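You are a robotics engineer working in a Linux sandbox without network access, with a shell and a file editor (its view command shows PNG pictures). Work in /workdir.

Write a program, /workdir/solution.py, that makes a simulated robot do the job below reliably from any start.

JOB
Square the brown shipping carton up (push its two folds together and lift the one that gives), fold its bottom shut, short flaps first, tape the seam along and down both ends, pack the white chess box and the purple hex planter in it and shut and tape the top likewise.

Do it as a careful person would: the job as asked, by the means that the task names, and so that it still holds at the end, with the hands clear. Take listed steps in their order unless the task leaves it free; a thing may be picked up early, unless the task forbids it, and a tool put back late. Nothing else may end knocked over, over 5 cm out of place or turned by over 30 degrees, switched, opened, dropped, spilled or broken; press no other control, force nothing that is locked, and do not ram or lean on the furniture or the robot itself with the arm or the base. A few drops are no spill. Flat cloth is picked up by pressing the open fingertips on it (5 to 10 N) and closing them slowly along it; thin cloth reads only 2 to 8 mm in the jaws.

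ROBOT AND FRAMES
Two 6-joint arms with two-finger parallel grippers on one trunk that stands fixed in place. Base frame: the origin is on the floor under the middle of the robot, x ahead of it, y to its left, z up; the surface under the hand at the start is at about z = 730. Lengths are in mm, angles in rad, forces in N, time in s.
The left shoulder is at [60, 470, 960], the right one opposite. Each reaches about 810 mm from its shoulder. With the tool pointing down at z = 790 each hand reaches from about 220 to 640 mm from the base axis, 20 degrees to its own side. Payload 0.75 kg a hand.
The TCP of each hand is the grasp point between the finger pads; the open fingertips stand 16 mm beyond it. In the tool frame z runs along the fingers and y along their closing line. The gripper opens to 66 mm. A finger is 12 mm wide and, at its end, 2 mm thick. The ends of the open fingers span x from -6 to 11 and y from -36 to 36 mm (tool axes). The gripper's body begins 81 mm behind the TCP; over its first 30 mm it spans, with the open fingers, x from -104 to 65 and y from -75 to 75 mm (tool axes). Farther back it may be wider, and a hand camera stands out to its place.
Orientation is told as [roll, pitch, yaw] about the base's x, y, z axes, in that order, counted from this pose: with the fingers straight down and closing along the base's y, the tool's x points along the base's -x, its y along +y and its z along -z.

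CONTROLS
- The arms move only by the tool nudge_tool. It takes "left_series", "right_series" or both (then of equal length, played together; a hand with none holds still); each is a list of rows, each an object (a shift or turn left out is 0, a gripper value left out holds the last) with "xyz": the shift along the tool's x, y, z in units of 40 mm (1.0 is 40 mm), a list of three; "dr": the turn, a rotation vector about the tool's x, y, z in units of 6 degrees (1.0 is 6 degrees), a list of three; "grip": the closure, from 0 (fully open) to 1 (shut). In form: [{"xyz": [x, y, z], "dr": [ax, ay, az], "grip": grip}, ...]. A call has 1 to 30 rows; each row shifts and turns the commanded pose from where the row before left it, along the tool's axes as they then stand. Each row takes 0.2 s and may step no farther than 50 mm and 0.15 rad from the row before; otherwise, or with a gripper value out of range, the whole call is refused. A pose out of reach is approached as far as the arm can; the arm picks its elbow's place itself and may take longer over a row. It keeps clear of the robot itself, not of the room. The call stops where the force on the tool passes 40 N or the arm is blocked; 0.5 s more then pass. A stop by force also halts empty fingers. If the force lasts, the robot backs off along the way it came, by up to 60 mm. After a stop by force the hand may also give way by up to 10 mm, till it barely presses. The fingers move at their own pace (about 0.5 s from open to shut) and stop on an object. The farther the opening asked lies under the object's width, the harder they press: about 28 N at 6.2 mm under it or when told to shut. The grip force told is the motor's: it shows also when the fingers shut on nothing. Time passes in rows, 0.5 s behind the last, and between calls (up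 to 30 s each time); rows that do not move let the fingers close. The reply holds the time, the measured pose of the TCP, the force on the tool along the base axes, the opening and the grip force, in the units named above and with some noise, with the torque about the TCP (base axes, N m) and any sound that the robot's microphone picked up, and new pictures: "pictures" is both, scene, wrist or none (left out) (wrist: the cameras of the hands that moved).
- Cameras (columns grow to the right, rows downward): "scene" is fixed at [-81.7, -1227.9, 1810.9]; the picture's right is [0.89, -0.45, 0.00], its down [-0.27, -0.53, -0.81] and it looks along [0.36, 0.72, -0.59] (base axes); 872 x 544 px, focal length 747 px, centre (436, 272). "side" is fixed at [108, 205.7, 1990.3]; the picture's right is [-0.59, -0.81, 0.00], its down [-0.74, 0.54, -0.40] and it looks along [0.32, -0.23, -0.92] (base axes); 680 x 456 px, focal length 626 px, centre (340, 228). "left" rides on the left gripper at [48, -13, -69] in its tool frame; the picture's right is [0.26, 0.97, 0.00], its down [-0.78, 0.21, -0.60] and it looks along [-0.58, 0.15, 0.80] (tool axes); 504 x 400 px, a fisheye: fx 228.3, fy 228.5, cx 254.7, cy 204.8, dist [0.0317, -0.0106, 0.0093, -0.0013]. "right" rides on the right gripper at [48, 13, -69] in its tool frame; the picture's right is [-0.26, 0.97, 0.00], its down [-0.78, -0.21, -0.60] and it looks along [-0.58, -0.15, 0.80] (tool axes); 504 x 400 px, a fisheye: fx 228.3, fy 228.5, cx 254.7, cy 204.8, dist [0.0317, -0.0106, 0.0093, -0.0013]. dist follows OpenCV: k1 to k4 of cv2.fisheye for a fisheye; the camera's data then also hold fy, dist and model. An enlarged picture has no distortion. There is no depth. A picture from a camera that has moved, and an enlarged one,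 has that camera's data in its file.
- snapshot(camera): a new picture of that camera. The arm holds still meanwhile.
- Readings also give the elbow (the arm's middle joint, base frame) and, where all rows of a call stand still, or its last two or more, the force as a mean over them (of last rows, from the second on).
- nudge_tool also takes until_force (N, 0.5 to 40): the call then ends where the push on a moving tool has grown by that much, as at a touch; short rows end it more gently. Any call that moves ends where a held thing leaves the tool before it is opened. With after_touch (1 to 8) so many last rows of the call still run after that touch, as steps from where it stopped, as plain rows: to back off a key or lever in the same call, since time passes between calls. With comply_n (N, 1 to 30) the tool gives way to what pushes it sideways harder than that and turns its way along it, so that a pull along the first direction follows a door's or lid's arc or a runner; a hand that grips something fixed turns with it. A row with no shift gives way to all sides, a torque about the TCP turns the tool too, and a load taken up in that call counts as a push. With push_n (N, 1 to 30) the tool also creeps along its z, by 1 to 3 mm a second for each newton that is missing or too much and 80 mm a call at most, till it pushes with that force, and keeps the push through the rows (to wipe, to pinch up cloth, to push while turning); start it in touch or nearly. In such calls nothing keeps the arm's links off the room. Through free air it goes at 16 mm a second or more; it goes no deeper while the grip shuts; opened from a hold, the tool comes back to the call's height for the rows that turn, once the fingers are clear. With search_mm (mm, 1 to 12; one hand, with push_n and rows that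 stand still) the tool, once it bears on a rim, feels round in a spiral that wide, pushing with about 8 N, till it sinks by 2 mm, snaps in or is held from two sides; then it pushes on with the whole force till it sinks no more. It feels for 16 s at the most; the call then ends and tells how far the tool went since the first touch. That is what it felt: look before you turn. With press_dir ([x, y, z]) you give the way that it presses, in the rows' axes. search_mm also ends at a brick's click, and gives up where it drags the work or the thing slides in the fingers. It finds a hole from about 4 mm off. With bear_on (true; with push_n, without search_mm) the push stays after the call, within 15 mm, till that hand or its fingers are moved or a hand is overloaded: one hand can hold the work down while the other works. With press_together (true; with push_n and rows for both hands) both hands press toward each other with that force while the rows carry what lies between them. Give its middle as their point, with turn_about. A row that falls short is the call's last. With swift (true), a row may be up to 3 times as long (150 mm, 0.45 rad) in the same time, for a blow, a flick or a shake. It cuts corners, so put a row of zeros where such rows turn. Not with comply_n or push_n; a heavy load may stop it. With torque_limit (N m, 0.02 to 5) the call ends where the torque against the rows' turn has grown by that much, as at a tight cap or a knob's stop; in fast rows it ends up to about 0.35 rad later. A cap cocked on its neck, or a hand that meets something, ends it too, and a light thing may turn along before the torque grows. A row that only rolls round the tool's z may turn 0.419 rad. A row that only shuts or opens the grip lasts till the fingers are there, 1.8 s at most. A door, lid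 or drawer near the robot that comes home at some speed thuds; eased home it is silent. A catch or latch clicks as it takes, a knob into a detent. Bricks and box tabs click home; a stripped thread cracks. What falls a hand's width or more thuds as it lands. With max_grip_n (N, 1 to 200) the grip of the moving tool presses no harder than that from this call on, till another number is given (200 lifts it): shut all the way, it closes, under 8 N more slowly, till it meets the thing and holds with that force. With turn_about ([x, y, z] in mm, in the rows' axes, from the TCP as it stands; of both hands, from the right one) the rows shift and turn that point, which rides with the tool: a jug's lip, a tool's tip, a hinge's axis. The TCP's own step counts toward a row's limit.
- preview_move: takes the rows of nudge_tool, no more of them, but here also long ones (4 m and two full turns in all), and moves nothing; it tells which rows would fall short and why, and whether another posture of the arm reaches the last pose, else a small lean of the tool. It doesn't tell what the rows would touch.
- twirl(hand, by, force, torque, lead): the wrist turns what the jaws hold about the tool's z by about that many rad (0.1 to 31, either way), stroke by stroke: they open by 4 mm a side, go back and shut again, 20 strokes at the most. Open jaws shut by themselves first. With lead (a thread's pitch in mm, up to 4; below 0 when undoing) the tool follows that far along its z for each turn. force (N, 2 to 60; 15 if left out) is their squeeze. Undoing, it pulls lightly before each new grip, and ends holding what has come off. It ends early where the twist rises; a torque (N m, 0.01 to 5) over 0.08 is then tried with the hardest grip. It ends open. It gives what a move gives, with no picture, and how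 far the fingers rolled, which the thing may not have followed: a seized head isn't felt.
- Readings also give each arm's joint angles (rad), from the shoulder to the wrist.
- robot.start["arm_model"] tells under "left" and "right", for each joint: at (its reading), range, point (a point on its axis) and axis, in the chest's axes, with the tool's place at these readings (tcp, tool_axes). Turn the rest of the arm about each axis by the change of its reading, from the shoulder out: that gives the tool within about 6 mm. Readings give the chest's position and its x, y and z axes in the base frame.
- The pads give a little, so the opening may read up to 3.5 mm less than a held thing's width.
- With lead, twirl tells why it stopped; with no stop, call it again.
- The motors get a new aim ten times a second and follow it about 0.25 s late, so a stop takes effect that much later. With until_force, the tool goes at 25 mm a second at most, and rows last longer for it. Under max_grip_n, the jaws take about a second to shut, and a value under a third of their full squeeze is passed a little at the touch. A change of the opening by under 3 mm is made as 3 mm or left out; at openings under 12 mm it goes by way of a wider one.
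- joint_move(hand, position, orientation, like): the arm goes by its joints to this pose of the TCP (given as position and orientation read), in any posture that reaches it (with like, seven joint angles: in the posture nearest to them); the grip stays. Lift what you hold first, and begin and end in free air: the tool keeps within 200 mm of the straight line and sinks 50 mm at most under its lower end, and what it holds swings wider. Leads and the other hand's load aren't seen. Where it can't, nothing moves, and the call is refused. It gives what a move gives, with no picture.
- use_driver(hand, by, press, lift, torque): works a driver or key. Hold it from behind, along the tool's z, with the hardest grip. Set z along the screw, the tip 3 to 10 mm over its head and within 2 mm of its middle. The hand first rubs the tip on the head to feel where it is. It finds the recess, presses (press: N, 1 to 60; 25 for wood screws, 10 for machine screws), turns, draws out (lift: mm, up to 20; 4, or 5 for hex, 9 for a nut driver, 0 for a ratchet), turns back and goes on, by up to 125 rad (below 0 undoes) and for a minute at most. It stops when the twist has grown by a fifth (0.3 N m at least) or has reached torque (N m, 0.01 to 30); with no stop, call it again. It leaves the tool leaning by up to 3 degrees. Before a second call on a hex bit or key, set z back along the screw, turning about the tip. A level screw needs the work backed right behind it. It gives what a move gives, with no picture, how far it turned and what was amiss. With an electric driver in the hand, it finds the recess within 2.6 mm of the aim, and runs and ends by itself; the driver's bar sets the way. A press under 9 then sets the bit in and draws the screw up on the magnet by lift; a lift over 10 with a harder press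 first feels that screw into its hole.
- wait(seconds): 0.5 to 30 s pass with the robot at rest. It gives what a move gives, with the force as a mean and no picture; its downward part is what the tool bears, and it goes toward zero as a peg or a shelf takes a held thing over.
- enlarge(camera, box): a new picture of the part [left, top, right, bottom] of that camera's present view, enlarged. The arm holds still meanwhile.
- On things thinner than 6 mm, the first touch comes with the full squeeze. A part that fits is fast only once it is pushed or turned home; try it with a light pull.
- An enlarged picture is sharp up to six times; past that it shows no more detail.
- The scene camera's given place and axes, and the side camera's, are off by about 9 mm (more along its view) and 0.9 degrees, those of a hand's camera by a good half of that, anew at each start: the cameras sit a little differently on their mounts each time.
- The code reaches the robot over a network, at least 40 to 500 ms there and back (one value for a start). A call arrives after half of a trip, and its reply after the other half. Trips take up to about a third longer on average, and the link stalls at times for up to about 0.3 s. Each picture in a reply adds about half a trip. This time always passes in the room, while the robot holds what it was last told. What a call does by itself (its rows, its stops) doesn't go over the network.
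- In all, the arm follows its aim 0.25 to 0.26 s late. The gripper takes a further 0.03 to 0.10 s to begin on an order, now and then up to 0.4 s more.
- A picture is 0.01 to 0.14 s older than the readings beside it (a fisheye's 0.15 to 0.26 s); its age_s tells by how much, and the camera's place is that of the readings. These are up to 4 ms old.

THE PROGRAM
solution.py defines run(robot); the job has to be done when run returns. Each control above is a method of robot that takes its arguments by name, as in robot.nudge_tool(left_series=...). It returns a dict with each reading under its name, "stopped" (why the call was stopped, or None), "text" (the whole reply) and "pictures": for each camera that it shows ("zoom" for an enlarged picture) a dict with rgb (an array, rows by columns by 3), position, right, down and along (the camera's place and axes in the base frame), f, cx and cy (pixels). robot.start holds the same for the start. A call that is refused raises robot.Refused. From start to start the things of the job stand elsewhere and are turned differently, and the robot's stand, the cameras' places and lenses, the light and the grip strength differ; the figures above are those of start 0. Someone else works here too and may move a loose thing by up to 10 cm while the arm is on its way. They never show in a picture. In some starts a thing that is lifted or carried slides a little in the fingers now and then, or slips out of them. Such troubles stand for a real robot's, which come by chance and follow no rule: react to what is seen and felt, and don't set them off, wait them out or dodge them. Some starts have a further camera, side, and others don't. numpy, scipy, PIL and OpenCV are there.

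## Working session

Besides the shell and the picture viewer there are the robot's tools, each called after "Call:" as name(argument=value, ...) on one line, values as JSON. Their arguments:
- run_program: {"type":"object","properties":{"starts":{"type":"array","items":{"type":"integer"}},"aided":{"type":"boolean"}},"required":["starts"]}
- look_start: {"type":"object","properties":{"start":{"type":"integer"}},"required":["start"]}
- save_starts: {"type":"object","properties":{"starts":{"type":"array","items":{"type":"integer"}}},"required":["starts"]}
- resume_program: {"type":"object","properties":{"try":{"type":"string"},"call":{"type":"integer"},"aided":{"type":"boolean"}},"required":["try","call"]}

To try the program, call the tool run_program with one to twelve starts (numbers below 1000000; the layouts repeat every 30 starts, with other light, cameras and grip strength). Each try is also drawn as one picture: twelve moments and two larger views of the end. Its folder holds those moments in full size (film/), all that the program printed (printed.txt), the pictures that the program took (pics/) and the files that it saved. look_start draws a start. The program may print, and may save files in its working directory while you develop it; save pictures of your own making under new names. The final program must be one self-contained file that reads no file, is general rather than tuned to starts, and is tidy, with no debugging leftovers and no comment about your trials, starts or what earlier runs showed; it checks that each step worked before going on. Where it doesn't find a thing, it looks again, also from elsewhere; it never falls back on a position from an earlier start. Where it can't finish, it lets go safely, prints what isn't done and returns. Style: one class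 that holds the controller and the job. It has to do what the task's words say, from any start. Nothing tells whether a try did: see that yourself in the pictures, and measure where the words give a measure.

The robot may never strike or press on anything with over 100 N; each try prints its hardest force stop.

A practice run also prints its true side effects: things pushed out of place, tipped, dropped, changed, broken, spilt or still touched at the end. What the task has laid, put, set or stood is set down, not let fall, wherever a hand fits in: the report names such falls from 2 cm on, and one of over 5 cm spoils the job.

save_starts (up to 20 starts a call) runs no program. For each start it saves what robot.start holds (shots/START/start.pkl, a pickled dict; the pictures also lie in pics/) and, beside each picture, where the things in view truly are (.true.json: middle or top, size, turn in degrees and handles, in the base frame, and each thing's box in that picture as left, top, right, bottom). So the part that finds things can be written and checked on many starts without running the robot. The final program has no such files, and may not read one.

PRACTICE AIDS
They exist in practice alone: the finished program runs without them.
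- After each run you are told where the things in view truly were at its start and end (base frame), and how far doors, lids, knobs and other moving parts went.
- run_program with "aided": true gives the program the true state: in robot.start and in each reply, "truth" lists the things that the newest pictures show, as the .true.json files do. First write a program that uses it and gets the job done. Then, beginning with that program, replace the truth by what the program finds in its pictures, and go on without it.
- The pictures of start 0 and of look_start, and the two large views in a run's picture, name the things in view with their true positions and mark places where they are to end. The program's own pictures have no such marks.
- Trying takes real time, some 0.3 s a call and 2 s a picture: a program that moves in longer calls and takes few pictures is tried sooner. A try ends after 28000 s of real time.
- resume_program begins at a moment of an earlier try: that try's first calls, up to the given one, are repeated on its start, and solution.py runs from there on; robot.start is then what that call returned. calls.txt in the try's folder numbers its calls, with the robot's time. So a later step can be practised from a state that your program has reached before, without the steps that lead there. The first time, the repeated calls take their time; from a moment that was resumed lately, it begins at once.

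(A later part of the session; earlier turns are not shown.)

```bash
cd /workdir; ls; wc -l src/*; cat src/00_head.py src/10_arm.py
```

```text
dev
pics
runs
shots
solution.py
src
start0
tests
tools
view
  115 src/00_head.py
  314 src/10_arm.py
  220 src/20_see.py
  119 src/25_shapes.py
   95 src/30_survey.py
  105 src/40_carry.py
  182 src/50_flat.py
   74 src/60_flaps.py
    3 src/99_tail.py
 1227 total
"""Squares a flat carton, shuts and tapes its bottom, packs it, and shuts and tapes its top.

Lengths are in mm, forces in N; angles are in degrees unless they belong to a joint.
"""
from collections import namedtuple
from itertools import product
from types import SimpleNamespace

import cv2
import numpy as np
from scipy.spatial import ConvexHull
from scipy.spatial.distance import cdist
from scipy.spatial.transform import Rotation

X, Y, Z = np.eye(3)
LEVEL = np.array([1.0, 1.0, 0.0])
DOWN = np.diag([-1.0, 1.0, -1.0])
HANDS = ("left", "right")
TABLE = 730.0
Unfinished = RuntimeError

# A pose of the TCP, with the closure of the grip and the force with which the hand is to push there.
Way = namedtuple("Way", "p R grip push", defaults=(None, None))
# A convex body in its place, with the weights of log red, green and blue by which it stands out.
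Part = namedtuple("Part", "body p R tint")
# The middle and axes of the carton (x along the long walls, y along the tube), the angle between its walls, and
# how far its flaps are folded: those at the -y and the +y end, each on the -x, +x, -z and +z wall.
Carton = namedtuple("Carton", "p R angle flaps")


def vec(*values):
    return np.array(values if len(values) > 1 else values[0], float)


def norm(v):
    return float(np.linalg.norm(v))


def unit(v):
    return vec(v) / norm(v)


def sin(degrees):
    return np.sin(np.radians(degrees))


def cos(degrees):
    return np.cos(np.radians(degrees))


def wrap(degrees, period=360.0):
    return (degrees + period / 2) % period - period / 2


def heading(v):
    return float(np.degrees(np.arctan2(v[1], v[0])))


def toward(degrees):
    return vec(cos(degrees), sin(degrees), 0)


def spin(rotation_vector):
    return cv2.Rodrigues(vec(rotation_vector))[0]


def swing(axis, angles):
    """The rotations about a unit axis by any array of angles in rad."""
    K = np.cross(np.eye(3), axis)
    angles = np.asarray(angles)[..., None, None]
    return np.eye(3) + np.sin(angles) * K + (1 - np.cos(angles)) * (K @ K)


def turn(axis, degrees):
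    return spin(unit(axis) * np.radians(degrees))


def twist(R):
    return Rotation.from_matrix(R).as_rotvec()


def frame(z, y):
    """The rotation whose z axis is z and whose y axis is as near to y as can be."""
    z = unit(z)
    y = unit(y - z * (y @ z))
    return np.column_stack([np.cross(y, z), y, z])


def solid(corners, spacing=9.0, above=-np.inf):
    """A convex body: its faces, and points along its edges (above a height) with the two faces that meet at each."""
    hull = ConvexHull(vec(corners))
    samples = []
    for face, (triangle, neighbours) in enumerate(zip(hull.simplices, hull.neighbors)):
        for k, other in enumerate(neighbours):
            sides = hull.equations[[face, other]]
            if other > face and sides[0, :3] @ sides[1, :3] < 0.998:
                a, b = hull.points[np.delete(triangle, k)]
                count = round(norm(b - a) / spacing) if max(a[2], b[2]) > above else 0
                samples += [(a + (b - a) * (i + 0.5) / count, unit(b - a), sides) for i in range(count)]
    points, tangents, sides = map(np.array, zip(*samples))
    return SimpleNamespace(faces=np.unique(hull.equations.round(5), axis=0), half=np.abs(hull.points).max(0),
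                           points=points, tangents=tangents, sides=sides)


def block(*size):
    return solid(vec(list(product((-0.5, 0.5), repeat=3))) * size)


def prism(radius, height, sides):
    return solid([toward(360 * k / sides) * radius + Z * z * height for k in range(sides) for z in (-0.5, 0.5)])


class CartonPacker:
    """The controller of the two arms, the vision, and the job."""

    # ------------------------------------------------------------------ the arms

    SHOULDER = {"left": vec(60, 470, 960), "right": vec(60, -470, 960)}
    UPPER_ARM, FOREARM, HAND, ELBOW_OFFSET = 305.94, 300.0, 200.0, 0.1974
    JOINT_LOW = vec(-3.054, -1.815, 0.035, -3.054, -1.832, -3.054)
    JOINT_HIGH = vec(3.054, 1.2217, 3.106, 3.054, 2.199, 3.054)
    STIFFNESS = vec(43, 265, 227, 10.4, 37.1, 10.4)  # N m per rad
    FRICTION = vec(4.5, 10, 9.5, 3.5, 3, 6) / 1000  # rad by which a joint trails its aim
    UNBORNE = vec(0, 11, 6, 2, 3, 0)  # weight at the hand that each joint's motor doesn't make up for
    EFFORT = vec(450, 450, 350, 120, 160, 60)  # mm of way that a rad of each joint counts as
    FINGERTIP = vec(4, 0, 16)

    def __init__(self, robot):
        self.robot = robot
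        self.reading = dict(robot.start)
        self.sounds = []
        self.errors = {h: np.zeros(12) for h in HANDS}  # of the six joints' readings, and of the camera's mount
        self.aim = {h: self.forward(h, self.angles(h)) for h in HANDS}
        self.goal = {h: Way(*self.pose(h)) for h in HANDS}
        self.lead = {h: np.zeros(6) for h in HANDS}
        self.trim = {h: np.zeros(3) for h in HANDS}
        self.point = {h: self.FINGERTIP for h in HANDS}
        self.load = {h: None for h in HANDS}
        self.held = {h: np.zeros((0, 4)) for h in HANDS}
        self.adrift = set(HANDS)
        self.tone = {h: np.zeros(3) for h in HANDS}
        self.things = {}
        self.places = {}
        self.carton = None
        self.dice = np.random.default_rng(0)

    def links(self, hand, q):
        """The point and axis of each joint, and the pose of the TCP, at these joint angles."""
        side = 1 if hand == "right" else -1
        p, R, joints = self.SHOULDER[hand], np.eye(3), []
        chain = ((side * Z, 0, 0), (Y, self.ELBOW_OFFSET, self.UPPER_ARM), (Y, -self.ELBOW_OFFSET, self.FOREARM),
                 (side * Z, 0, 0), (Y, 0, 0), (side * Z, 0, self.HAND))
        for angle, (axis, offset, length) in zip(np.moveaxis(q, -1, 0), chain):
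            joints.append((p, R @ axis))
            R = R @ (swing(axis, angle + offset) if angle.ndim else spin(axis * (angle + offset)))
            p = p + R[..., 2] * length
        return joints, p, R

    def forward(self, hand, q):
        return self.links(hand, q)[1:]

    def joints(self, hand, p, R):
        """The joint angles for a pose of the TCP, or None where the arm is too short."""
        side = 1 if hand == "right" else -1
        w = p - R[:, 2] * self.HAND - self.SHOULDER[hand]
        bend = (w @ w - self.UPPER_ARM ** 2 - self.FOREARM ** 2) / (2 * self.UPPER_ARM * self.FOREARM)
        if abs(bend) > 0.985:
            return None
        elbow = np.arccos(bend)
        waist = np.arctan2(w[1], w[0])
        pitch = (np.arctan2(np.hypot(w[0], w[1]), w[2])
                 - np.arctan2(self.FOREARM * np.sin(elbow), self.UPPER_ARM + self.FOREARM * bend))
        M = (spin(Z * waist) @ spin(Y * (pitch + elbow))).T @ R
        return vec(side * waist, pitch - self.ELBOW_OFFSET, elbow + self.ELBOW_OFFSET,
                   side * np.arctan2(M[1, 2], M[0, 2]), np.arccos(np.clip(M[2, 2], -1, 1)),
                   side * np.arctan2(M[2, 1], -M[2, 0]))

    def spare(self, hand, q):
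        """How far, in rad, these joint angles stay from their limits, from a straight elbow and from a wrist flip."""
        q = q - self.errors[hand][:6]
        return min((q - self.JOINT_LOW).min(), (self.JOINT_HIGH - q).min(), q[..., 4].min() - 0.15, q[..., 2].min() - 0.4)

    def margin(self, hand, ways):
        """What the joints have to spare along these poses."""
        Q = [self.joints(hand, w[0], w[1]) for w in ways]
        if any(q is None for q in Q):
            return -9.0
        return -1.0 if len(Q) > 1 and np.abs(np.diff(Q, axis=0)).max() > 2.0 else self.spare(hand, vec(Q))

    def choose(self, hand, plans, ignore=None):
        """Of (cost, poses) plans, the poses that are cheapest once joint limits and nearby things are counted."""
        best = (np.inf, None)
        for cost, ways in sorted(plans, key=lambda plan: plan[0]):
            margin = self.margin(hand, ways) if cost < best[0] else -1
            if margin > 0.02:
                cost += 200 * max(0, 0.2 - margin)
                if ignore is not None:
                    gap = self.clearance(hand, vec([self.joints(hand, w.p, w.R) for w in ways]), ignore).min()
                    cost += 3 * max(0, 12 - gap)
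                best = min(best, (cost, ways), key=lambda plan: plan[0])
        if best[1] is None:
            raise Unfinished(f"the {hand} hand has no posture for the next move")
        return best[1]

    def angles(self, hand):
        return np.delete(vec(self.reading[hand + "_joint angles"]), 2)

    def true_angles(self, hand):
        return self.angles(hand) + self.errors[hand][:6]

    def pose(self, hand):
        """Where the TCP truly is, by the readings and their known errors."""
        return self.forward(hand, self.true_angles(hand))

    def tip(self, hand):
        p, R = self.pose(hand)
        return p + R @ self.point[hand]

    def width(self, hand):
        return self.reading[hand + "_width"]

    def call(self, name, **arguments):
        reply = getattr(self.robot, name)(**arguments)
        self.reading.update(reply)
        self.sounds += [line for line in reply.get("text", "").split("\n") if line.startswith("heard")]
        return reply

    def yielding(self, hand, q, way):
        """The joint offsets that make up for the arm's sag and its load, and bring about the wanted push."""
        joints, p, R = self.links(hand, q)

        def torques(point, force):
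            return vec([np.cross(axis, p + R @ point - at) @ force for at, axis in joints]) / 1000

        torque = torques(-100 * Z, Z) * self.UNBORNE
        if self.load[hand] is not None:
            torque += torques(self.load[hand][0], Z * self.load[hand][1])
        if way.push is not None:
            torque += torques(self.point[hand], way.push)
        return torque / self.STIFFNESS

    def between(self, hand, a, b, share, by_joints):
        """The pose that lies this share of the way from a to b."""
        if by_joints:
            qa, qb = self.joints(hand, a.p, a.R), self.joints(hand, b.p, b.R)
            if qa is None or qb is None:
                raise Unfinished(f"the {hand} hand can't reach {b.p.round()}")
            p, R = self.forward(hand, qa + (qb - qa) * share)
        else:
            p, R = a.p + (b.p - a.p) * share, a.R @ spin(twist(a.R.T @ b.R) * share)
        pushes = [np.zeros(3) if w.push is None else w.push for w in (a, b)]
        return Way(p, R, b.grip, pushes[0] + (pushes[1] - pushes[0]) * share)

    def sample(self, routes, step, by_joints):
        """Cuts the hands' routes into equally many poses that lie at most step apart."""
        poses = {h: [] for h in routes}
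        last = {h: self.goal[h] for h in routes}
        for i in range(max(map(len, routes.values()))):
            ends = {h: Way(*route[min(i, len(route) - 1)]) for h, route in routes.items()}
            count = 1
            for h, end in ends.items():
                probe = [self.between(h, last[h], end, k / 6, by_joints) for k in range(7)]
                for a, b in zip(probe, probe[1:]):
                    count = max(count, 6 * norm(b.p - a.p) / step, 6 * norm(twist(a.R.T @ b.R)) / 0.135,
                                6 * norm(b.push - a.push) / 4)
            count = int(np.ceil(count - 1e-6))
            for h, end in ends.items():
                poses[h] += [self.between(h, last[h], end, (k + 1) / count, by_joints) for k in range(count)]
            last = ends
        return poses

    def aims(self, hand, poses):
        """What has to be commanded for the soft, sticking joints to pass through these poses."""
        before = self.joints(hand, self.goal[hand].p, self.goal[hand].R)
        lead, aims = self.lead[hand], []
        for way in poses:
            q = self.joints(hand, way.p, way.R)
            trimmed = self.joints(hand, way.p + self.trim[hand], way.R)
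            if q is None or trimmed is None or np.abs(q - before).max() > 1.2:
                raise Unfinished(f"the {hand} hand can't reach {way.p.round()}")
            lead = np.clip(lead + 4 * (q - before), -self.FRICTION, self.FRICTION)
            aimed = trimmed - self.errors[hand][:6] + lead + self.yielding(hand, q, way)
            limited = np.clip(aimed, self.JOINT_LOW + 0.01, self.JOINT_HIGH - 0.01)
            if np.abs(limited - aimed).max() > 0.08:
                raise Unfinished(f"the {hand} hand can't reach {way.p.round()}")
            aims.append(Way(*self.forward(hand, limited), way.grip))
            before = q
        return aims, lead

    def move(self, left=None, right=None, step=42.0, by_joints=False, **options):
        """Moves one hand or both through the given poses; tells whether they got to the end."""
        routes = {h: r if isinstance(r, list) else [r] for h, r in zip(HANDS, (left, right)) if r is not None}
        poses = self.sample(routes, step, by_joints)
        planned = {h: self.aims(h, poses[h]) for h in routes}
        rows, reached = {h: [] for h in routes}, []
        last = {h: Way(*self.aim[h]) for h in routes}
        for ends in zip(*(planned[h][0] for h in routes)):
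            ends = dict(zip(routes, ends))
            count = int(1 + max(max(norm(e.p - last[h].p) / 49, norm(twist(last[h].R.T @ e.R)) / 0.148)
                                for h, e in ends.items()))
            for k in range(count):
                for h, end in ends.items():
                    a, b = last[h], self.between(h, last[h], end, 1 / (count - k), False)
                    row = {"xyz": (a.R.T @ (b.p - a.p) / 40).tolist(),
                           "dr": (np.degrees(twist(a.R.T @ b.R)) / 6).tolist()}
                    rows[h].append(row if b.grip is None else {**row, "grip": float(b.grip)})
                    last[h] = b
                reached.append(dict(last))
        for first in range(0, len(reached), 30):
            series = {h + "_series": rows[h][first:first + 30] for h in routes}
            reply = self.call("nudge_tool", **series, **options)
            if reply["stopped"] or "out of reach" in reply["text"] or "fell short" in reply["text"]:
                for h in routes:
                    self.aim[h], self.goal[h] = self.forward(h, self.angles(h)), Way(*self.pose(h))
                    self.lead[h], self.trim[h] = np.zeros(6), np.zeros(3)
                    self.adrift.add(h)
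                return False
            for h in routes:
                self.aim[h] = reached[first:first + 30][-1][h][:2]
        for h in routes:
            self.goal[h], self.lead[h] = poses[h][-1], planned[h][1]
        return True

    def anchor(self):
        """Commands a pose in absolute terms for each hand whose aim is no longer known exactly."""
        for hand in sorted(self.adrift):
            p, R = self.aim[hand]
            try:
                self.call("joint_move", hand=hand, position=p.tolist(),
                          orientation=Rotation.from_matrix(R @ DOWN).as_euler("xyz").tolist())
                self.adrift.discard(hand)
            except self.robot.Refused:
                continue

    def lag(self, hand):
        """How far the hand's working point still is from where it was sent."""
        return self.goal[hand].p + self.goal[hand].R @ self.point[hand] - self.tip(hand)

    def shifted(self, hand, by=(0, 0, 0), grip=None):
        return Way(self.goal[hand].p + vec(by), self.goal[hand].R, grip)

    def grip(self, hand, closure, force=200):
        return self.move(**{hand: self.goal[hand]._replace(grip=closure)}, max_grip_n=force)

    def settle(self, hand, tolerance=2.0, axes=np.eye(3)):
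        """Corrects the aim of a hand that is free along these axes till it is where it was sent."""
        for _ in range(3):
            lag = self.lag(hand) @ axes.T @ axes
            if norm(lag) < tolerance:
                return
            self.trim[hand] = np.clip(self.trim[hand] + lag, -15, 15)
            self.move(**{hand: self.goal[hand]})

    def at_tip(self, point, R, grip=None, push=None):
        """The pose that puts the middle of the fingertips at a point."""
        return Way(point - R @ self.FINGERTIP, R, grip, push)

    # ------------------------------------------------------------------ ways through the room

    # Balls (x, y, z, radius, in the tool's axes) that fill a shut hand; the first four move with the fingers.
    BALLS = vec((3, 4, 0, 16), (3, -4, 0, 16), (0, 22, -42, 25), (0, -22, -42, 25), (0, 58, -90, 25), (0, -58, -90, 25),
                (0, 0, -95, 30), (54, 0, -85, 20), (-82, 0, -105, 34), (-40, 0, -120, 30), (0, 0, -145, 38),
                (0, 0, -200, 45))
    ROOM = {"table": [Part(block(1400, 2000, 200), vec(400, 0, TABLE - 100), np.eye(3), None)],
            "platform": [Part(block(600, 1500, 300), vec(-110, 0, 690), np.eye(3), None)]}

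    def balls(self, hand, q, with_load=True):
        """Middles and radii of balls that fill the arm, the hand and what it holds."""
        joints, p, R = self.links(hand, q)
        local = np.vstack([self.BALLS, self.held[hand][:None if with_load else 0]])
        local[:4, 1] += np.sign(local[:4, 1]) * self.width(hand) / 2
        shoulder, elbow, wrist = (joints[k][0] for k in (1, 2, 4))
        arm = [wrist + (elbow - wrist) * share for share in (0.25, 0.5, 0.75, 1)] + [(elbow + shoulder) / 2]
        return (np.concatenate([p[..., None, :] + local[:, :3] @ np.swapaxes(R, -1, -2), np.stack(arm, -2)], -2),
                np.append(local[:, 3], np.full(len(arm), 48)))

    def clearance(self, hand, q, ignore=()):
        """How far the arm keeps from the room, the things in it and the other arm."""
        middles, radii = self.balls(hand, q)
        other = HANDS[hand == "left"]
        others, other_radii = self.balls(other, self.true_angles(other))
        gaps = [(cdist(middles.reshape(-1, 3), others) - other_radii - 12).min(1).reshape(middles.shape[:-1])]
        for part in (part for name, parts in {**self.ROOM, **self.things}.items() if name not in ignore for part in parts):
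            beyond = np.abs((middles - part.p) @ part.R) - part.body.half
            gaps.append(np.linalg.norm(np.maximum(beyond, 0), axis=-1) + np.minimum(beyond.max(-1), 0))
        return (np.min(gaps, 0) - radii).min(-1)

    def route(self, hand, way):
        """Joint angles on a short way to a pose that keeps clear of everything."""
        ends = [self.joints(hand, w.p, w.R) for w in (self.goal[hand], way)]
        if ends[0] is None or ends[1] is None:
            raise Unfinished(f"the {hand} hand can't reach {way.p.round()}")
        first, last = ends
        at_ends = self.clearance(hand, vec(ends))
        shares = np.linspace(0, 1, 9)[1:, None]

        def costs(vias):
            stops = np.concatenate([np.broadcast_to(first, (len(vias), 1, 6)), vias,
                                    np.broadcast_to(last, (len(vias), 1, 6))], 1)
            q = (stops[:, :-1, None] + np.diff(stops, axis=1)[:, :, None] * shares).reshape(len(vias), -1, 6)
            wanted = np.minimum(32, np.minimum(*(gap - 3 + 0.2 * np.linalg.norm((q - end) * self.EFFORT, axis=-1)
                                                 for gap, end in zip(at_ends, ends))))
            outreach = np.sin(q[..., 1] + self.ELBOW_OFFSET) + np.sin(q[..., 1] + q[..., 2])
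            lack = np.maximum(wanted - self.clearance(hand, q), 100 * (0.45 - outreach)).max(1).clip(0)
            return np.linalg.norm(np.diff(stops, axis=1) * self.EFFORT, axis=-1).sum(1) + 60 * lack, lack

        best = first + (last - first) * vec(1 / 3, 2 / 3)[:, None]
        if costs(best[None])[1][0] == 0:
            return [last]
        dice = self.dice
        low, high = np.maximum(self.JOINT_LOW + 0.15, vec(-9, -9, 0.6, -9, 0.3, -9)), self.JOINT_HIGH - 0.15
        for scale in (1, 1, 0.6, 0.4, 0.25, 0.15, 0.1):
            vias = best + scale * (dice.normal(size=(160, 2, 6)) + dice.normal(size=(160, 1, 6))) * 90 / self.EFFORT.clip(200)
            vias[:20] = vec(ends) + dice.normal(size=(20, 2, 6)) * 0.08 - vec(0, 0.3, 0, 0, 0, 0)
            vias = np.concatenate([best[None], np.clip(vias, low, high)])
            cost, lack = costs(vias)
            best = vias[cost.argmin()]
        if lack[cost.argmin()] > 14:
            raise Unfinished(f"the {hand} hand finds no free way to {way.p.round()}")
        return [*best, last]

    def travel(self, hand, way, step=42.0):
        """Takes a hand to a pose through free air."""
        self.trim[hand] = np.zeros(3)
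        for _ in range(3):
            ways = [Way(*self.forward(hand, q), way.grip) for q in self.route(hand, way)]
            if self.move(**{hand: ways}, by_joints=True, step=step):
                return
        raise Unfinished(f"the {hand} hand is held up on its way to {way.p.round()}")
```

```bash
cd /workdir; cat src/20_see.py src/25_shapes.py
```

```text
    # ------------------------------------------------------------------ the cameras

    FIELD = 1.1  # radius of a fisheye's picture, in focal lengths
    CELL = 4.0
    MOUNT = {"left": (vec(47.8, -12.8, -69.4), spin((-0.545, -0.4195, 1.262))),
             "right": (vec(47.8, 12.8, -69.4), spin((-0.449, -0.5824, 1.759)))}
    FINGER = solid([(-1.35, -0.2, 15), (8.8, -0.2, 15), (-1.35, 1.4, 15), (8.4, 1.4, 15), (-15.1, 3.4, -25),
                    (19, 3.4, -25), (16.8, 17.8, -25), (-11, 17.8, -25)], 4.0, -20)
    KNUCKLE = solid([(-15, 3, -24), (20, 3, -24), (17, 18, -22), (-30, 5, -64), (26, 3, -60), (-12, 18, -22),
                     (21, 38, -32), (21, 47, -48), (22, 47, -75), (-22, 47, -75), (-24, 4, -75), (22, 4, -75)])
    RAIL = Part(block(48, 170, 40), vec(0, 0, -91), np.eye(3), None)
    CARD, WHITE, PURPLE = vec(1, -0.5, -0.5), vec(0.9, -0.4, 0), vec(0.2, -0.4, 0.2)
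    BLUE, ORANGE, BLACK = vec(-0.4, 0, 0.4), vec(0.5, 0, -0.5), vec(-0.15, -0.15, -0.15)

    @staticmethod
    def project(view, d):
        """Pixels of points given in the camera's axes."""
        radius = np.hypot(d[..., 0], d[..., 1]) + 1e-9
        angle = np.arctan2(radius, d[..., 2])
        return view.centre + view.focal * d[..., :2] * (np.interp(angle, *view.lens) / radius)[..., None]

    @staticmethod
    def pick(image, pixels):
        """Values of an image between its pixels."""
        flat = pixels.reshape(-1, 2).astype(np.float32)
        padded = np.resize(flat, (len(flat) // 256 + 1, 256, 2))
        values = cv2.remap(image, padded, None, cv2.INTER_LINEAR, borderMode=cv2.BORDER_CONSTANT)
        return values.reshape(-1, *image.shape[2:])[:len(flat)].reshape(*pixels.shape[:-1], *image.shape[2:])

    def camera(self, hand, q, errors=None):
        """Where a hand's camera truly is, and its axes, at these readings of the joints."""
        errors = self.errors[hand] if errors is None else errors
        p, R = self.forward(hand, q + errors[:6])
        eye, axes = self.mount(hand, errors[6:])
        return p + R @ eye, R @ axes

    def mount(self, hand, errors):
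        eye, axes = self.MOUNT[hand]
        return eye + errors[:3], spin(errors[3:]) @ axes

    def fingers(self, width, body):
        return [Part(body, Y * side * width / 2, np.diag([1.0, side, 1.0]), self.BLACK) for side in (1, -1)]

    def develop(self, hand, picture):
        """A hand's picture as log colours, with its lens and the readings that belong to it."""
        angles = np.linspace(0, np.pi, 1200)
        bent = angles * (1 + sum(k * np.minimum(angles, 1.3) ** (2 * i + 2) for i, k in enumerate(picture["dist"])))
        view = SimpleNamespace(hand=hand, q=self.angles(hand), width=self.width(hand), lens=(angles, bent),
                               focal=vec(picture["f"], picture["fy"]), centre=vec(picture["cx"], picture["cy"]) - 0.5)
        view.colour = np.log(cv2.GaussianBlur(np.asarray(picture["rgb"], np.float32), (0, 0), 0.6) + 20)
        own, other = (self.balls(h, self.true_angles(h), with_load=False) for h in (hand, HANDS[hand == "left"]))
        view.arms = [np.concatenate([a[-4:], b]) for a, b in zip(own, other)]
        self.mask(view)
        return view

    def mask(self, view, hand_hides=True):
        """Marks where the picture shows the room, and not the lens's rim or the robot."""
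        rows, columns = view.colour.shape[:2]
        d = (np.stack(np.meshgrid(np.arange(1.5, columns, 4), np.arange(1.5, rows, 4)), -1) - view.centre) / view.focal
        radius = np.linalg.norm(d, axis=-1, keepdims=True) + 1e-9
        angle = np.interp(radius, *view.lens[::-1])
        eye, axes = self.mount(view.hand, self.errors[view.hand][6:])
        rays = np.concatenate([d / radius * np.sin(angle), np.cos(angle)], -1) @ axes.T
        clear = radius[..., 0] < self.FIELD
        if hand_hides:
            for part in [self.RAIL, *self.fingers(view.width, self.FINGER), *self.fingers(view.width, self.KNUCKLE)]:
                clear &= np.isinf(self.depths(eye, rays, part))
            place, turned = self.camera(view.hand, view.q)
            sights = (view.arms[0] - place) @ turned @ axes.T
            clear &= (rays @ sights.T < np.sqrt(np.abs((sights ** 2).sum(1) - view.arms[1] ** 2))).all(-1)
        view.clear = cv2.erode(cv2.resize(np.float32(clear), (columns, rows)), np.ones((3, 3), np.uint8), borderValue=0)

    def peek(self, hand, target, side=Z, distance=270):
        """A picture of a place from about that side of it, taken from a free pose near the hand's present one."""
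        eye, axes = self.MOUNT[hand]
        sight, options = frame(axes[:, 2] - 0.3 * axes[:, 1], Y), []
        for _ in range(700):
            back = unit(unit(side) + self.dice.normal(size=3) * self.dice.uniform(0, 0.5))
            R = frame(-back, self.dice.normal(size=3)) @ sight.T
            farther = self.dice.uniform(0, 90)
            q = self.joints(hand, target + back * (distance + farther) - R @ eye, R)
            if q is not None and self.spare(hand, q) > 0.15:
                options.append((900 * norm(back - unit(side)) + 1.5 * farther
                                + norm((q - self.true_angles(hand)) * self.EFFORT), q))
        for _, q in sorted(options, key=lambda option: option[0]):
            if self.clearance(hand, q) > 35:
                self.travel(hand, Way(*self.forward(hand, q)))
                break
        return self.look(hand)

    def look(self, hand):
        """A picture from a hand, taken once the arm has come to rest."""
        self.call("wait", seconds=0.5)
        return self.develop(hand, self.call("snapshot", camera=hand)["pictures"][hand])

    @staticmethod
    def depths(eye, directions, part):
        """How many lengths of each direction away from the eye the part is met."""
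        normals = part.body.faces[:, :3] @ part.R.T
        heights = normals @ (eye - part.p) + part.body.faces[:, 3]
        slopes = directions @ normals.T + 1e-12
        enter = np.where(slopes < 0, -heights / slopes, 0).max(-1)
        leave = np.where(slopes > 0, -heights / slopes, np.inf).min(-1)
        return np.where(enter < leave, enter, np.inf)

    def outline(self, view, camera, parts):
        """The visible points on the parts' contours, with their pixels and the way outward there."""
        eye, axes = camera
        found = []
        for index, (body, p, R, _) in enumerate(parts):
            local_eye = (eye - p) @ R
            facing = body.sides[..., :3] @ local_eye + body.sides[..., 3] > 0
            rim = facing[:, 0] != facing[:, 1]
            points, tangents = body.points[rim], body.tangents[rim]
            outward = np.cross(tangents, points - local_eye)
            outward *= (np.sign((outward * body.sides[rim, :, :3].sum(1)).sum(1))
                        / (np.linalg.norm(outward, axis=1) + 1e-9))[:, None]
            found.append((np.full(len(points), index), points, p + points @ R.T - eye, tangents @ R.T, outward @ R.T))
        owner, local, sight, tangent, outward = map(np.concatenate, zip(*found))
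        pixel = self.project(view, sight @ axes)
        along = self.project(view, (sight + tangent) @ axes) - pixel
        across = along[:, ::-1] * vec(1, -1) / (np.linalg.norm(along, axis=1)[:, None] + 1e-9)
        across *= np.sign(((self.project(view, (sight + outward) @ axes) - pixel) * across).sum(1))[:, None]
        distance = np.linalg.norm(sight, axis=1)
        near, far = (vec([self.depths(eye, sight + outward * gap, part) for part in parts]) for gap in (0.2, 2.5))
        keep = (near.min(0) > 1 - 1.5 / distance) & (far.min(0) > 1 + 4 / distance)
        keep &= self.pick(view.clear, pixel) > 0.99
        tints = vec([part.tint for part in parts])
        inner = np.isfinite(far.min(0)) & (tints[far.argmin(0)] == tints[owner]).all(1)
        return SimpleNamespace(owner=owner[keep], local=local[keep], pixel=pixel[keep], across=across[keep],
                               tint=tints[owner[keep]], inner=inner[keep])

    def match(self, view, camera, parts, reach):
        """Adds to the outline how far outward, within reach, the picture shows an edge, and how clearly."""
        rim = self.outline(view, camera, parts)
        blur = 2 + reach // 8
        steps = np.arange(-reach - blur, reach + blur + 1.0)
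        pixels = rim.pixel[:, None] + rim.across[:, None] * steps[:, None]
        weights = np.where(rim.inner[:, None], 1 / 3, rim.tint)
        profile, clear = (self.pick(view.colour, pixels) * weights[:, None]).sum(2), self.pick(view.clear, pixels)
        span = 2 * reach + 1
        contrast = sum(profile[:, blur - k:blur - k + span] - profile[:, blur + k:blur + k + span]
                       for k in range(1, blur + 1)) / blur
        contrast = np.where(rim.inner[:, None], np.abs(contrast), contrast)
        contrast *= np.minimum(clear[:, :span], clear[:, -span:]) > 0.99
        peak = np.zeros_like(contrast)
        peak[:, 1:-1] = contrast[:, 1:-1] * (contrast[:, 1:-1] >= np.maximum(contrast[:, :-2], contrast[:, 2:]))
        best = np.argmax(np.sqrt(np.maximum(peak, 0)) / (1 + (steps[blur:-blur] / reach) ** 2), 1).clip(1, span - 2)
        before, at, after = (contrast[np.arange(len(best)), best + k] for k in (-1, 0, 1))
        rim.offset = best - reach + np.clip((after - before) / (2 * (2 * at - before - after) + 1e-9), -0.5, 0.5)
        strength = peak[np.arange(len(best)), best]
        rim.trust = np.where(rim.inner, 0.4 * np.clip(strength / 0.1 - 0.4, 0, 1), np.clip(strength / 0.15 - 0.4, 0, 1))
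        return rim

    def fit(self, views, stage, guess, spread, reaches=(24, 16, 10, 6, 4, 3)):
        """The parameters at which stage, which gives a camera and parts for each view, best meets the edges."""
        x = vec(guess)
        for reach in reaches:
            rims = [self.match(view, *shown, reach) for view, shown in zip(views, stage(x))]

            def misses(values):
                out = []
                for view, rim, ((eye, axes), parts) in zip(views, rims, stage(values)):
                    p, R = (vec([part[k] for part in parts])[rim.owner] for k in (1, 2))
                    pixel = self.project(view, (p + np.einsum("nij,nj->ni", R, rim.local) - eye) @ axes)
                    out.append(((pixel - rim.pixel) * rim.across).sum(1) - rim.offset)
                return np.concatenate(out)

            miss, trust = misses(x), np.concatenate([rim.trust for rim in rims])
            slopes = np.column_stack([(misses(x + 0.01 * step) - miss) / 0.01 for step in np.diag(spread)])
            change, away = np.zeros(len(x)), (x - guess) / spread
            for scale in np.geomspace(reach, 0.6 + reach / 8, 6):
                weight = trust / (1 + ((miss + slopes @ change) / scale) ** 2) ** 2 / (1.2 + reach / 8) ** 2
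                information = slopes.T @ (slopes * weight[:, None]) + np.eye(len(x))
                change = -np.linalg.solve(information, slopes.T @ (weight * miss) + away)
            x = x + change * spread
        met = (np.abs(miss + slopes @ change) < 2) & (trust > 0.2)
        outer = ~np.concatenate([rim.inner for rim in rims])
        seen_in = np.repeat(np.arange(len(views)), [len(rim.inner) for rim in rims])
        hits, tries = (np.bincount(seen_in[chosen], minlength=len(views)) for chosen in (met & outer, outer))
        return SimpleNamespace(x=x, doubt=np.sqrt(np.diag(np.linalg.inv(information))) * spread, count=met.sum(),
                               share=hits.sum() / max(tries.sum(), 1), shares=(hits + 8) / (tries + 8))

    def colours(self, views, points):
        """The log colours, less the table's, that the views show at these points; near and steep ones count most."""
        total, weights = 0, 1e-9
        for view in views:
            eye, axes = self.camera(view.hand, view.q)
            pixels, sight = self.project(view, (points - eye) @ axes), eye - points
            weight = (self.pick(view.clear, pixels) > 0.99) * (300 * sight[..., 2] / (sight ** 2).sum(-1)) ** 4
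            total = total + (self.pick(view.colour, pixels) - self.tone[view.hand]) * weight[..., None]
            weights = weights + weight
        return total / weights[..., None], weights > 0.01

    def grid(self, height):
        x, y = np.meshgrid(np.arange(160, 900, self.CELL), np.arange(-800, 480, self.CELL), indexing="ij")
        return np.stack([x, y, np.full_like(x, TABLE + height)], -1)

    def learn_tone(self, hand, views):
        """Notes the colour in which a hand's camera shows the table."""
        colours, seen = self.colours(views, self.grid(0)[15:95, 30:270])
        colours = colours[seen] + self.tone[hand]
        greenness = colours @ vec(-1, 1, 0)
        self.tone[hand] = np.median(colours[greenness >= np.percentile(greenness, 60)], 0)

    def find_patch(self, points, likeness, length, width):
        """Where a rectangle fills a map of likeness (-1 to 1) best, how it is turned, and how well it fills it."""
        reach = np.hypot(length, width) / 2 + 25
        x, y = np.meshgrid(*[np.arange(-(reach // self.CELL), reach // self.CELL + 1) * self.CELL] * 2, indexing="ij")
        found = []
        for yaw in range(0, 180, 5):
            beyond = np.maximum(np.abs(x * cos(yaw) + y * sin(yaw)) - length / 2,
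                                np.abs(y * cos(yaw) - x * sin(yaw)) - width / 2)
            inside, ring = beyond < 0, (beyond > 4) & (beyond < 24)
            scores = cv2.filter2D(np.float32(likeness), -1, np.float32(0.6 * inside / inside.sum() - 0.4 * ring / ring.sum()),
                                  borderType=cv2.BORDER_CONSTANT)
            found.append((scores.max(), yaw, points.reshape(-1, 3)[scores.argmax()]))
        score, yaw, p = max(found, key=lambda f: f[0])
        return p, yaw, score

    # ------------------------------------------------------------------ the things

    LENGTH, WIDTH, FLAP, PLY = 210.0, 140.0, 72.0, 3.8
    WALLS = {WIDTH: block(WIDTH + 2, 93.2, PLY), LENGTH: block(LENGTH + 2, 101, PLY)}
    FLAPS = {WIDTH: block(WIDTH - 4.5, FLAP, PLY), LENGTH: block(LENGTH - 4.5, FLAP, PLY)}
    ROLLER, ROLLER_RADIUS = vec(104.5, -57.5, 29), 13.0
    SHAPES = {
        "chess box": [Part(block(120.5, 52.5, 37), Z * 18.5, np.eye(3), WHITE),
                      Part(block(35, 51, 1), vec(-42.5, 0, 37.5), np.eye(3), BLACK)],
        "planter": [Part(solid([toward(60 * k) * r + Z * z for k in range(6) for r, z in ((21.2, -21), (27.6, 21))], 6.0),
                         Z * 21, np.eye(3), PURPLE)],
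        "tape gun": [Part(prism(53.7, 52, 24), Z * 29, np.eye(3), ORANGE), Part(prism(32.7, 2, 16), Z * 56, np.eye(3), BLUE),
                     Part(block(132, 22.5, 28), vec(-123, -25.6, 28.5), np.eye(3), BLUE),
                     Part(prism(13.5, 53, 8), ROLLER, np.eye(3), BLACK)]}

    def hinges(self, carton):
        """For each wall its middle, the way outward, its length and half its height."""
        u, v, w = carton.R.T
        d, n = u * cos(carton.angle) + w * sin(carton.angle), w * cos(carton.angle) - u * sin(carton.angle)
        return [(carton.p + shift + out * self.PLY / 2, out, length, half) for shift, out, length, half in (
            (-u * self.LENGTH / 2, n, self.WIDTH, 46.6), (u * self.LENGTH / 2, -n, self.WIDTH, 46.6),
            (-d * self.WIDTH / 2, -w, self.LENGTH, 50.5), (d * self.WIDTH / 2, w, self.LENGTH, 50.5))]

    def panels(self, carton):
        v, parts = carton.R[:, 1], []
        for (middle, out, length, half), folded in zip(self.hinges(carton), np.transpose(carton.flaps)):
            along = np.cross(v, out)
            parts.append(Part(self.WALLS[length], middle, np.column_stack([along, v, out]), self.CARD))
            for end, angle in zip((-v, v), folded):
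                reach, face = end * cos(angle) - out * sin(angle), out * cos(angle) + end * sin(angle)
                parts.append(Part(self.FLAPS[length], middle + end * half + reach * self.FLAP / 2,
                                  np.column_stack([along, reach, face]), self.CARD))
        return parts

    def placed(self, name, p, R):
        return [part._replace(p=p + R @ part.p, R=R @ part.R) for part in self.SHAPES[name]]

    # What each thing is first found by: a patch's colour, its middle in the thing's axes, and its size.
    MARKS = {"carton": ((0.46, 0.08, -0.1), (0, 0, 10), (350, 245)),
             "chess box": ((0.68, 0.5, 0.58), (18, 0, 34), (88, 54)),
             "planter": ((-1.2, -1.9, -1.0), (0, 0, 28), (50, 50)),
             "tape gun": ((-0.35, -0.1, 0.4), (-120, -28, 40), (130, 28))}

    def likeness(self, views, points, colour):
        """How like a colour (-1 to 1) the views show these points; 0 where none shows them."""
        colours, seen = self.colours(views, points)
        metric = np.eye(3) - 0.65 / 3
        return seen * np.clip(3 - 5 * np.linalg.norm((colours - colour) @ metric, axis=-1) / norm(colour @ metric), -1, 1)

    def spot(self, name, views, near=None):
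        """The rough places (x, y, yaw) in which a thing may lie, going by the patch of its colour."""
        colour, middle, size = map(vec, self.MARKS[name])
        points = self.grid(middle[2])
        likeness = self.likeness(views, points, colour)
        if near is not None:
            likeness *= np.linalg.norm((points - near)[..., :2], axis=-1) < 170 + size[0]
        p, yaw, score = self.find_patch(points, likeness, *size)
        yaws = (yaw, yaw + 20, yaw + 40) if name == "planter" else (yaw, yaw + 180)
        return [vec(*(p - turn(Z, a) @ middle)[:2], a) for a in yaws if score > 0.3]

    def locate(self, name, views, near=None):
        """Notes where a thing stands on the table; tells whether the pictures show it."""
        cameras = [self.camera(view.hand, view.q) for view in views]

        def stage(x):
            parts = self.placed(name, vec(x[0], x[1], TABLE + x[3]), turn(Z, x[2]))
            return [(camera, parts) for camera in cameras]

        found = max((self.fit(views, stage, [*guess, 0], vec(12, 12, 12, 1.5), (12, 8, 5, 3))
                     for guess in self.spot(name, views, near)), key=lambda f: f.count, default=None)
        if found is None or found.share < 0.55 or found.count < 15:
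            return False
        x, y, yaw, _ = found.x
        if name == "planter" and name in self.places:
            yaw -= 60 * round((yaw - heading(self.places[name].R[:, 0])) / 60)
        self.note(name, vec(x, y, TABLE), turn(Z, yaw))
        return True

    def note(self, name, p, R):
        self.places[name], self.things[name] = Way(p, R), self.placed(name, p, R)

    def find(self, name, hand):
        """Looks for a thing where it was last seen, then from other sides, then all over the table."""
        views = []
        if name in self.places:
            last = self.places[name].p * LEVEL + Z * (TABLE + 20)
            home = unit((self.SHOULDER[hand] - last) * LEVEL)
            for bearing, distance in ((0, 230), (-70, 300), (70, 300)):
                views.append(self.peek(hand, last, Z + 0.4 * turn(Z, bearing) @ home, distance))
                if self.locate(name, views, last):
                    return
        if not self.locate(name, self.survey()):
            raise Unfinished(f"the {name} isn't to be seen")

    def rested(self, carton, height=0.0):
        """The carton let down on the table."""
        lowest = min(part.p[2] - np.abs(part.R[2]) @ part.body.half for part in self.panels(carton))
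        return carton._replace(p=carton.p + Z * (TABLE + height - lowest))

    def note_carton(self, carton):
        self.carton, self.things["carton"] = carton, self.panels(carton)

    def fit_carton(self, views, guess, angle=0.01, flaps=0.01, reaches=(24, 16, 10, 6, 4, 3)):
        """The carton as the views show it; angle and flaps tell how far these may differ from the guess."""
        cameras = [self.camera(view.hand, view.q) for view in views]

        def made(x):
            return self.rested(Carton(guess.p + x[:3], turn(Z, x[3]) @ guess.R, guess.angle + x[4],
                                      guess.flaps + x[5:].reshape(2, 4)), x[2])

        def stage(x):
            parts = self.panels(made(x))
            return [(camera, parts) for camera in cameras]

        spread = np.concatenate([(25, 25, 1, 10, angle), np.broadcast_to(flaps, (2, 4)).ravel()])
        found = self.fit(views, stage, np.zeros(13), spread, reaches)
        found.carton = made(found.x)
        return found
```

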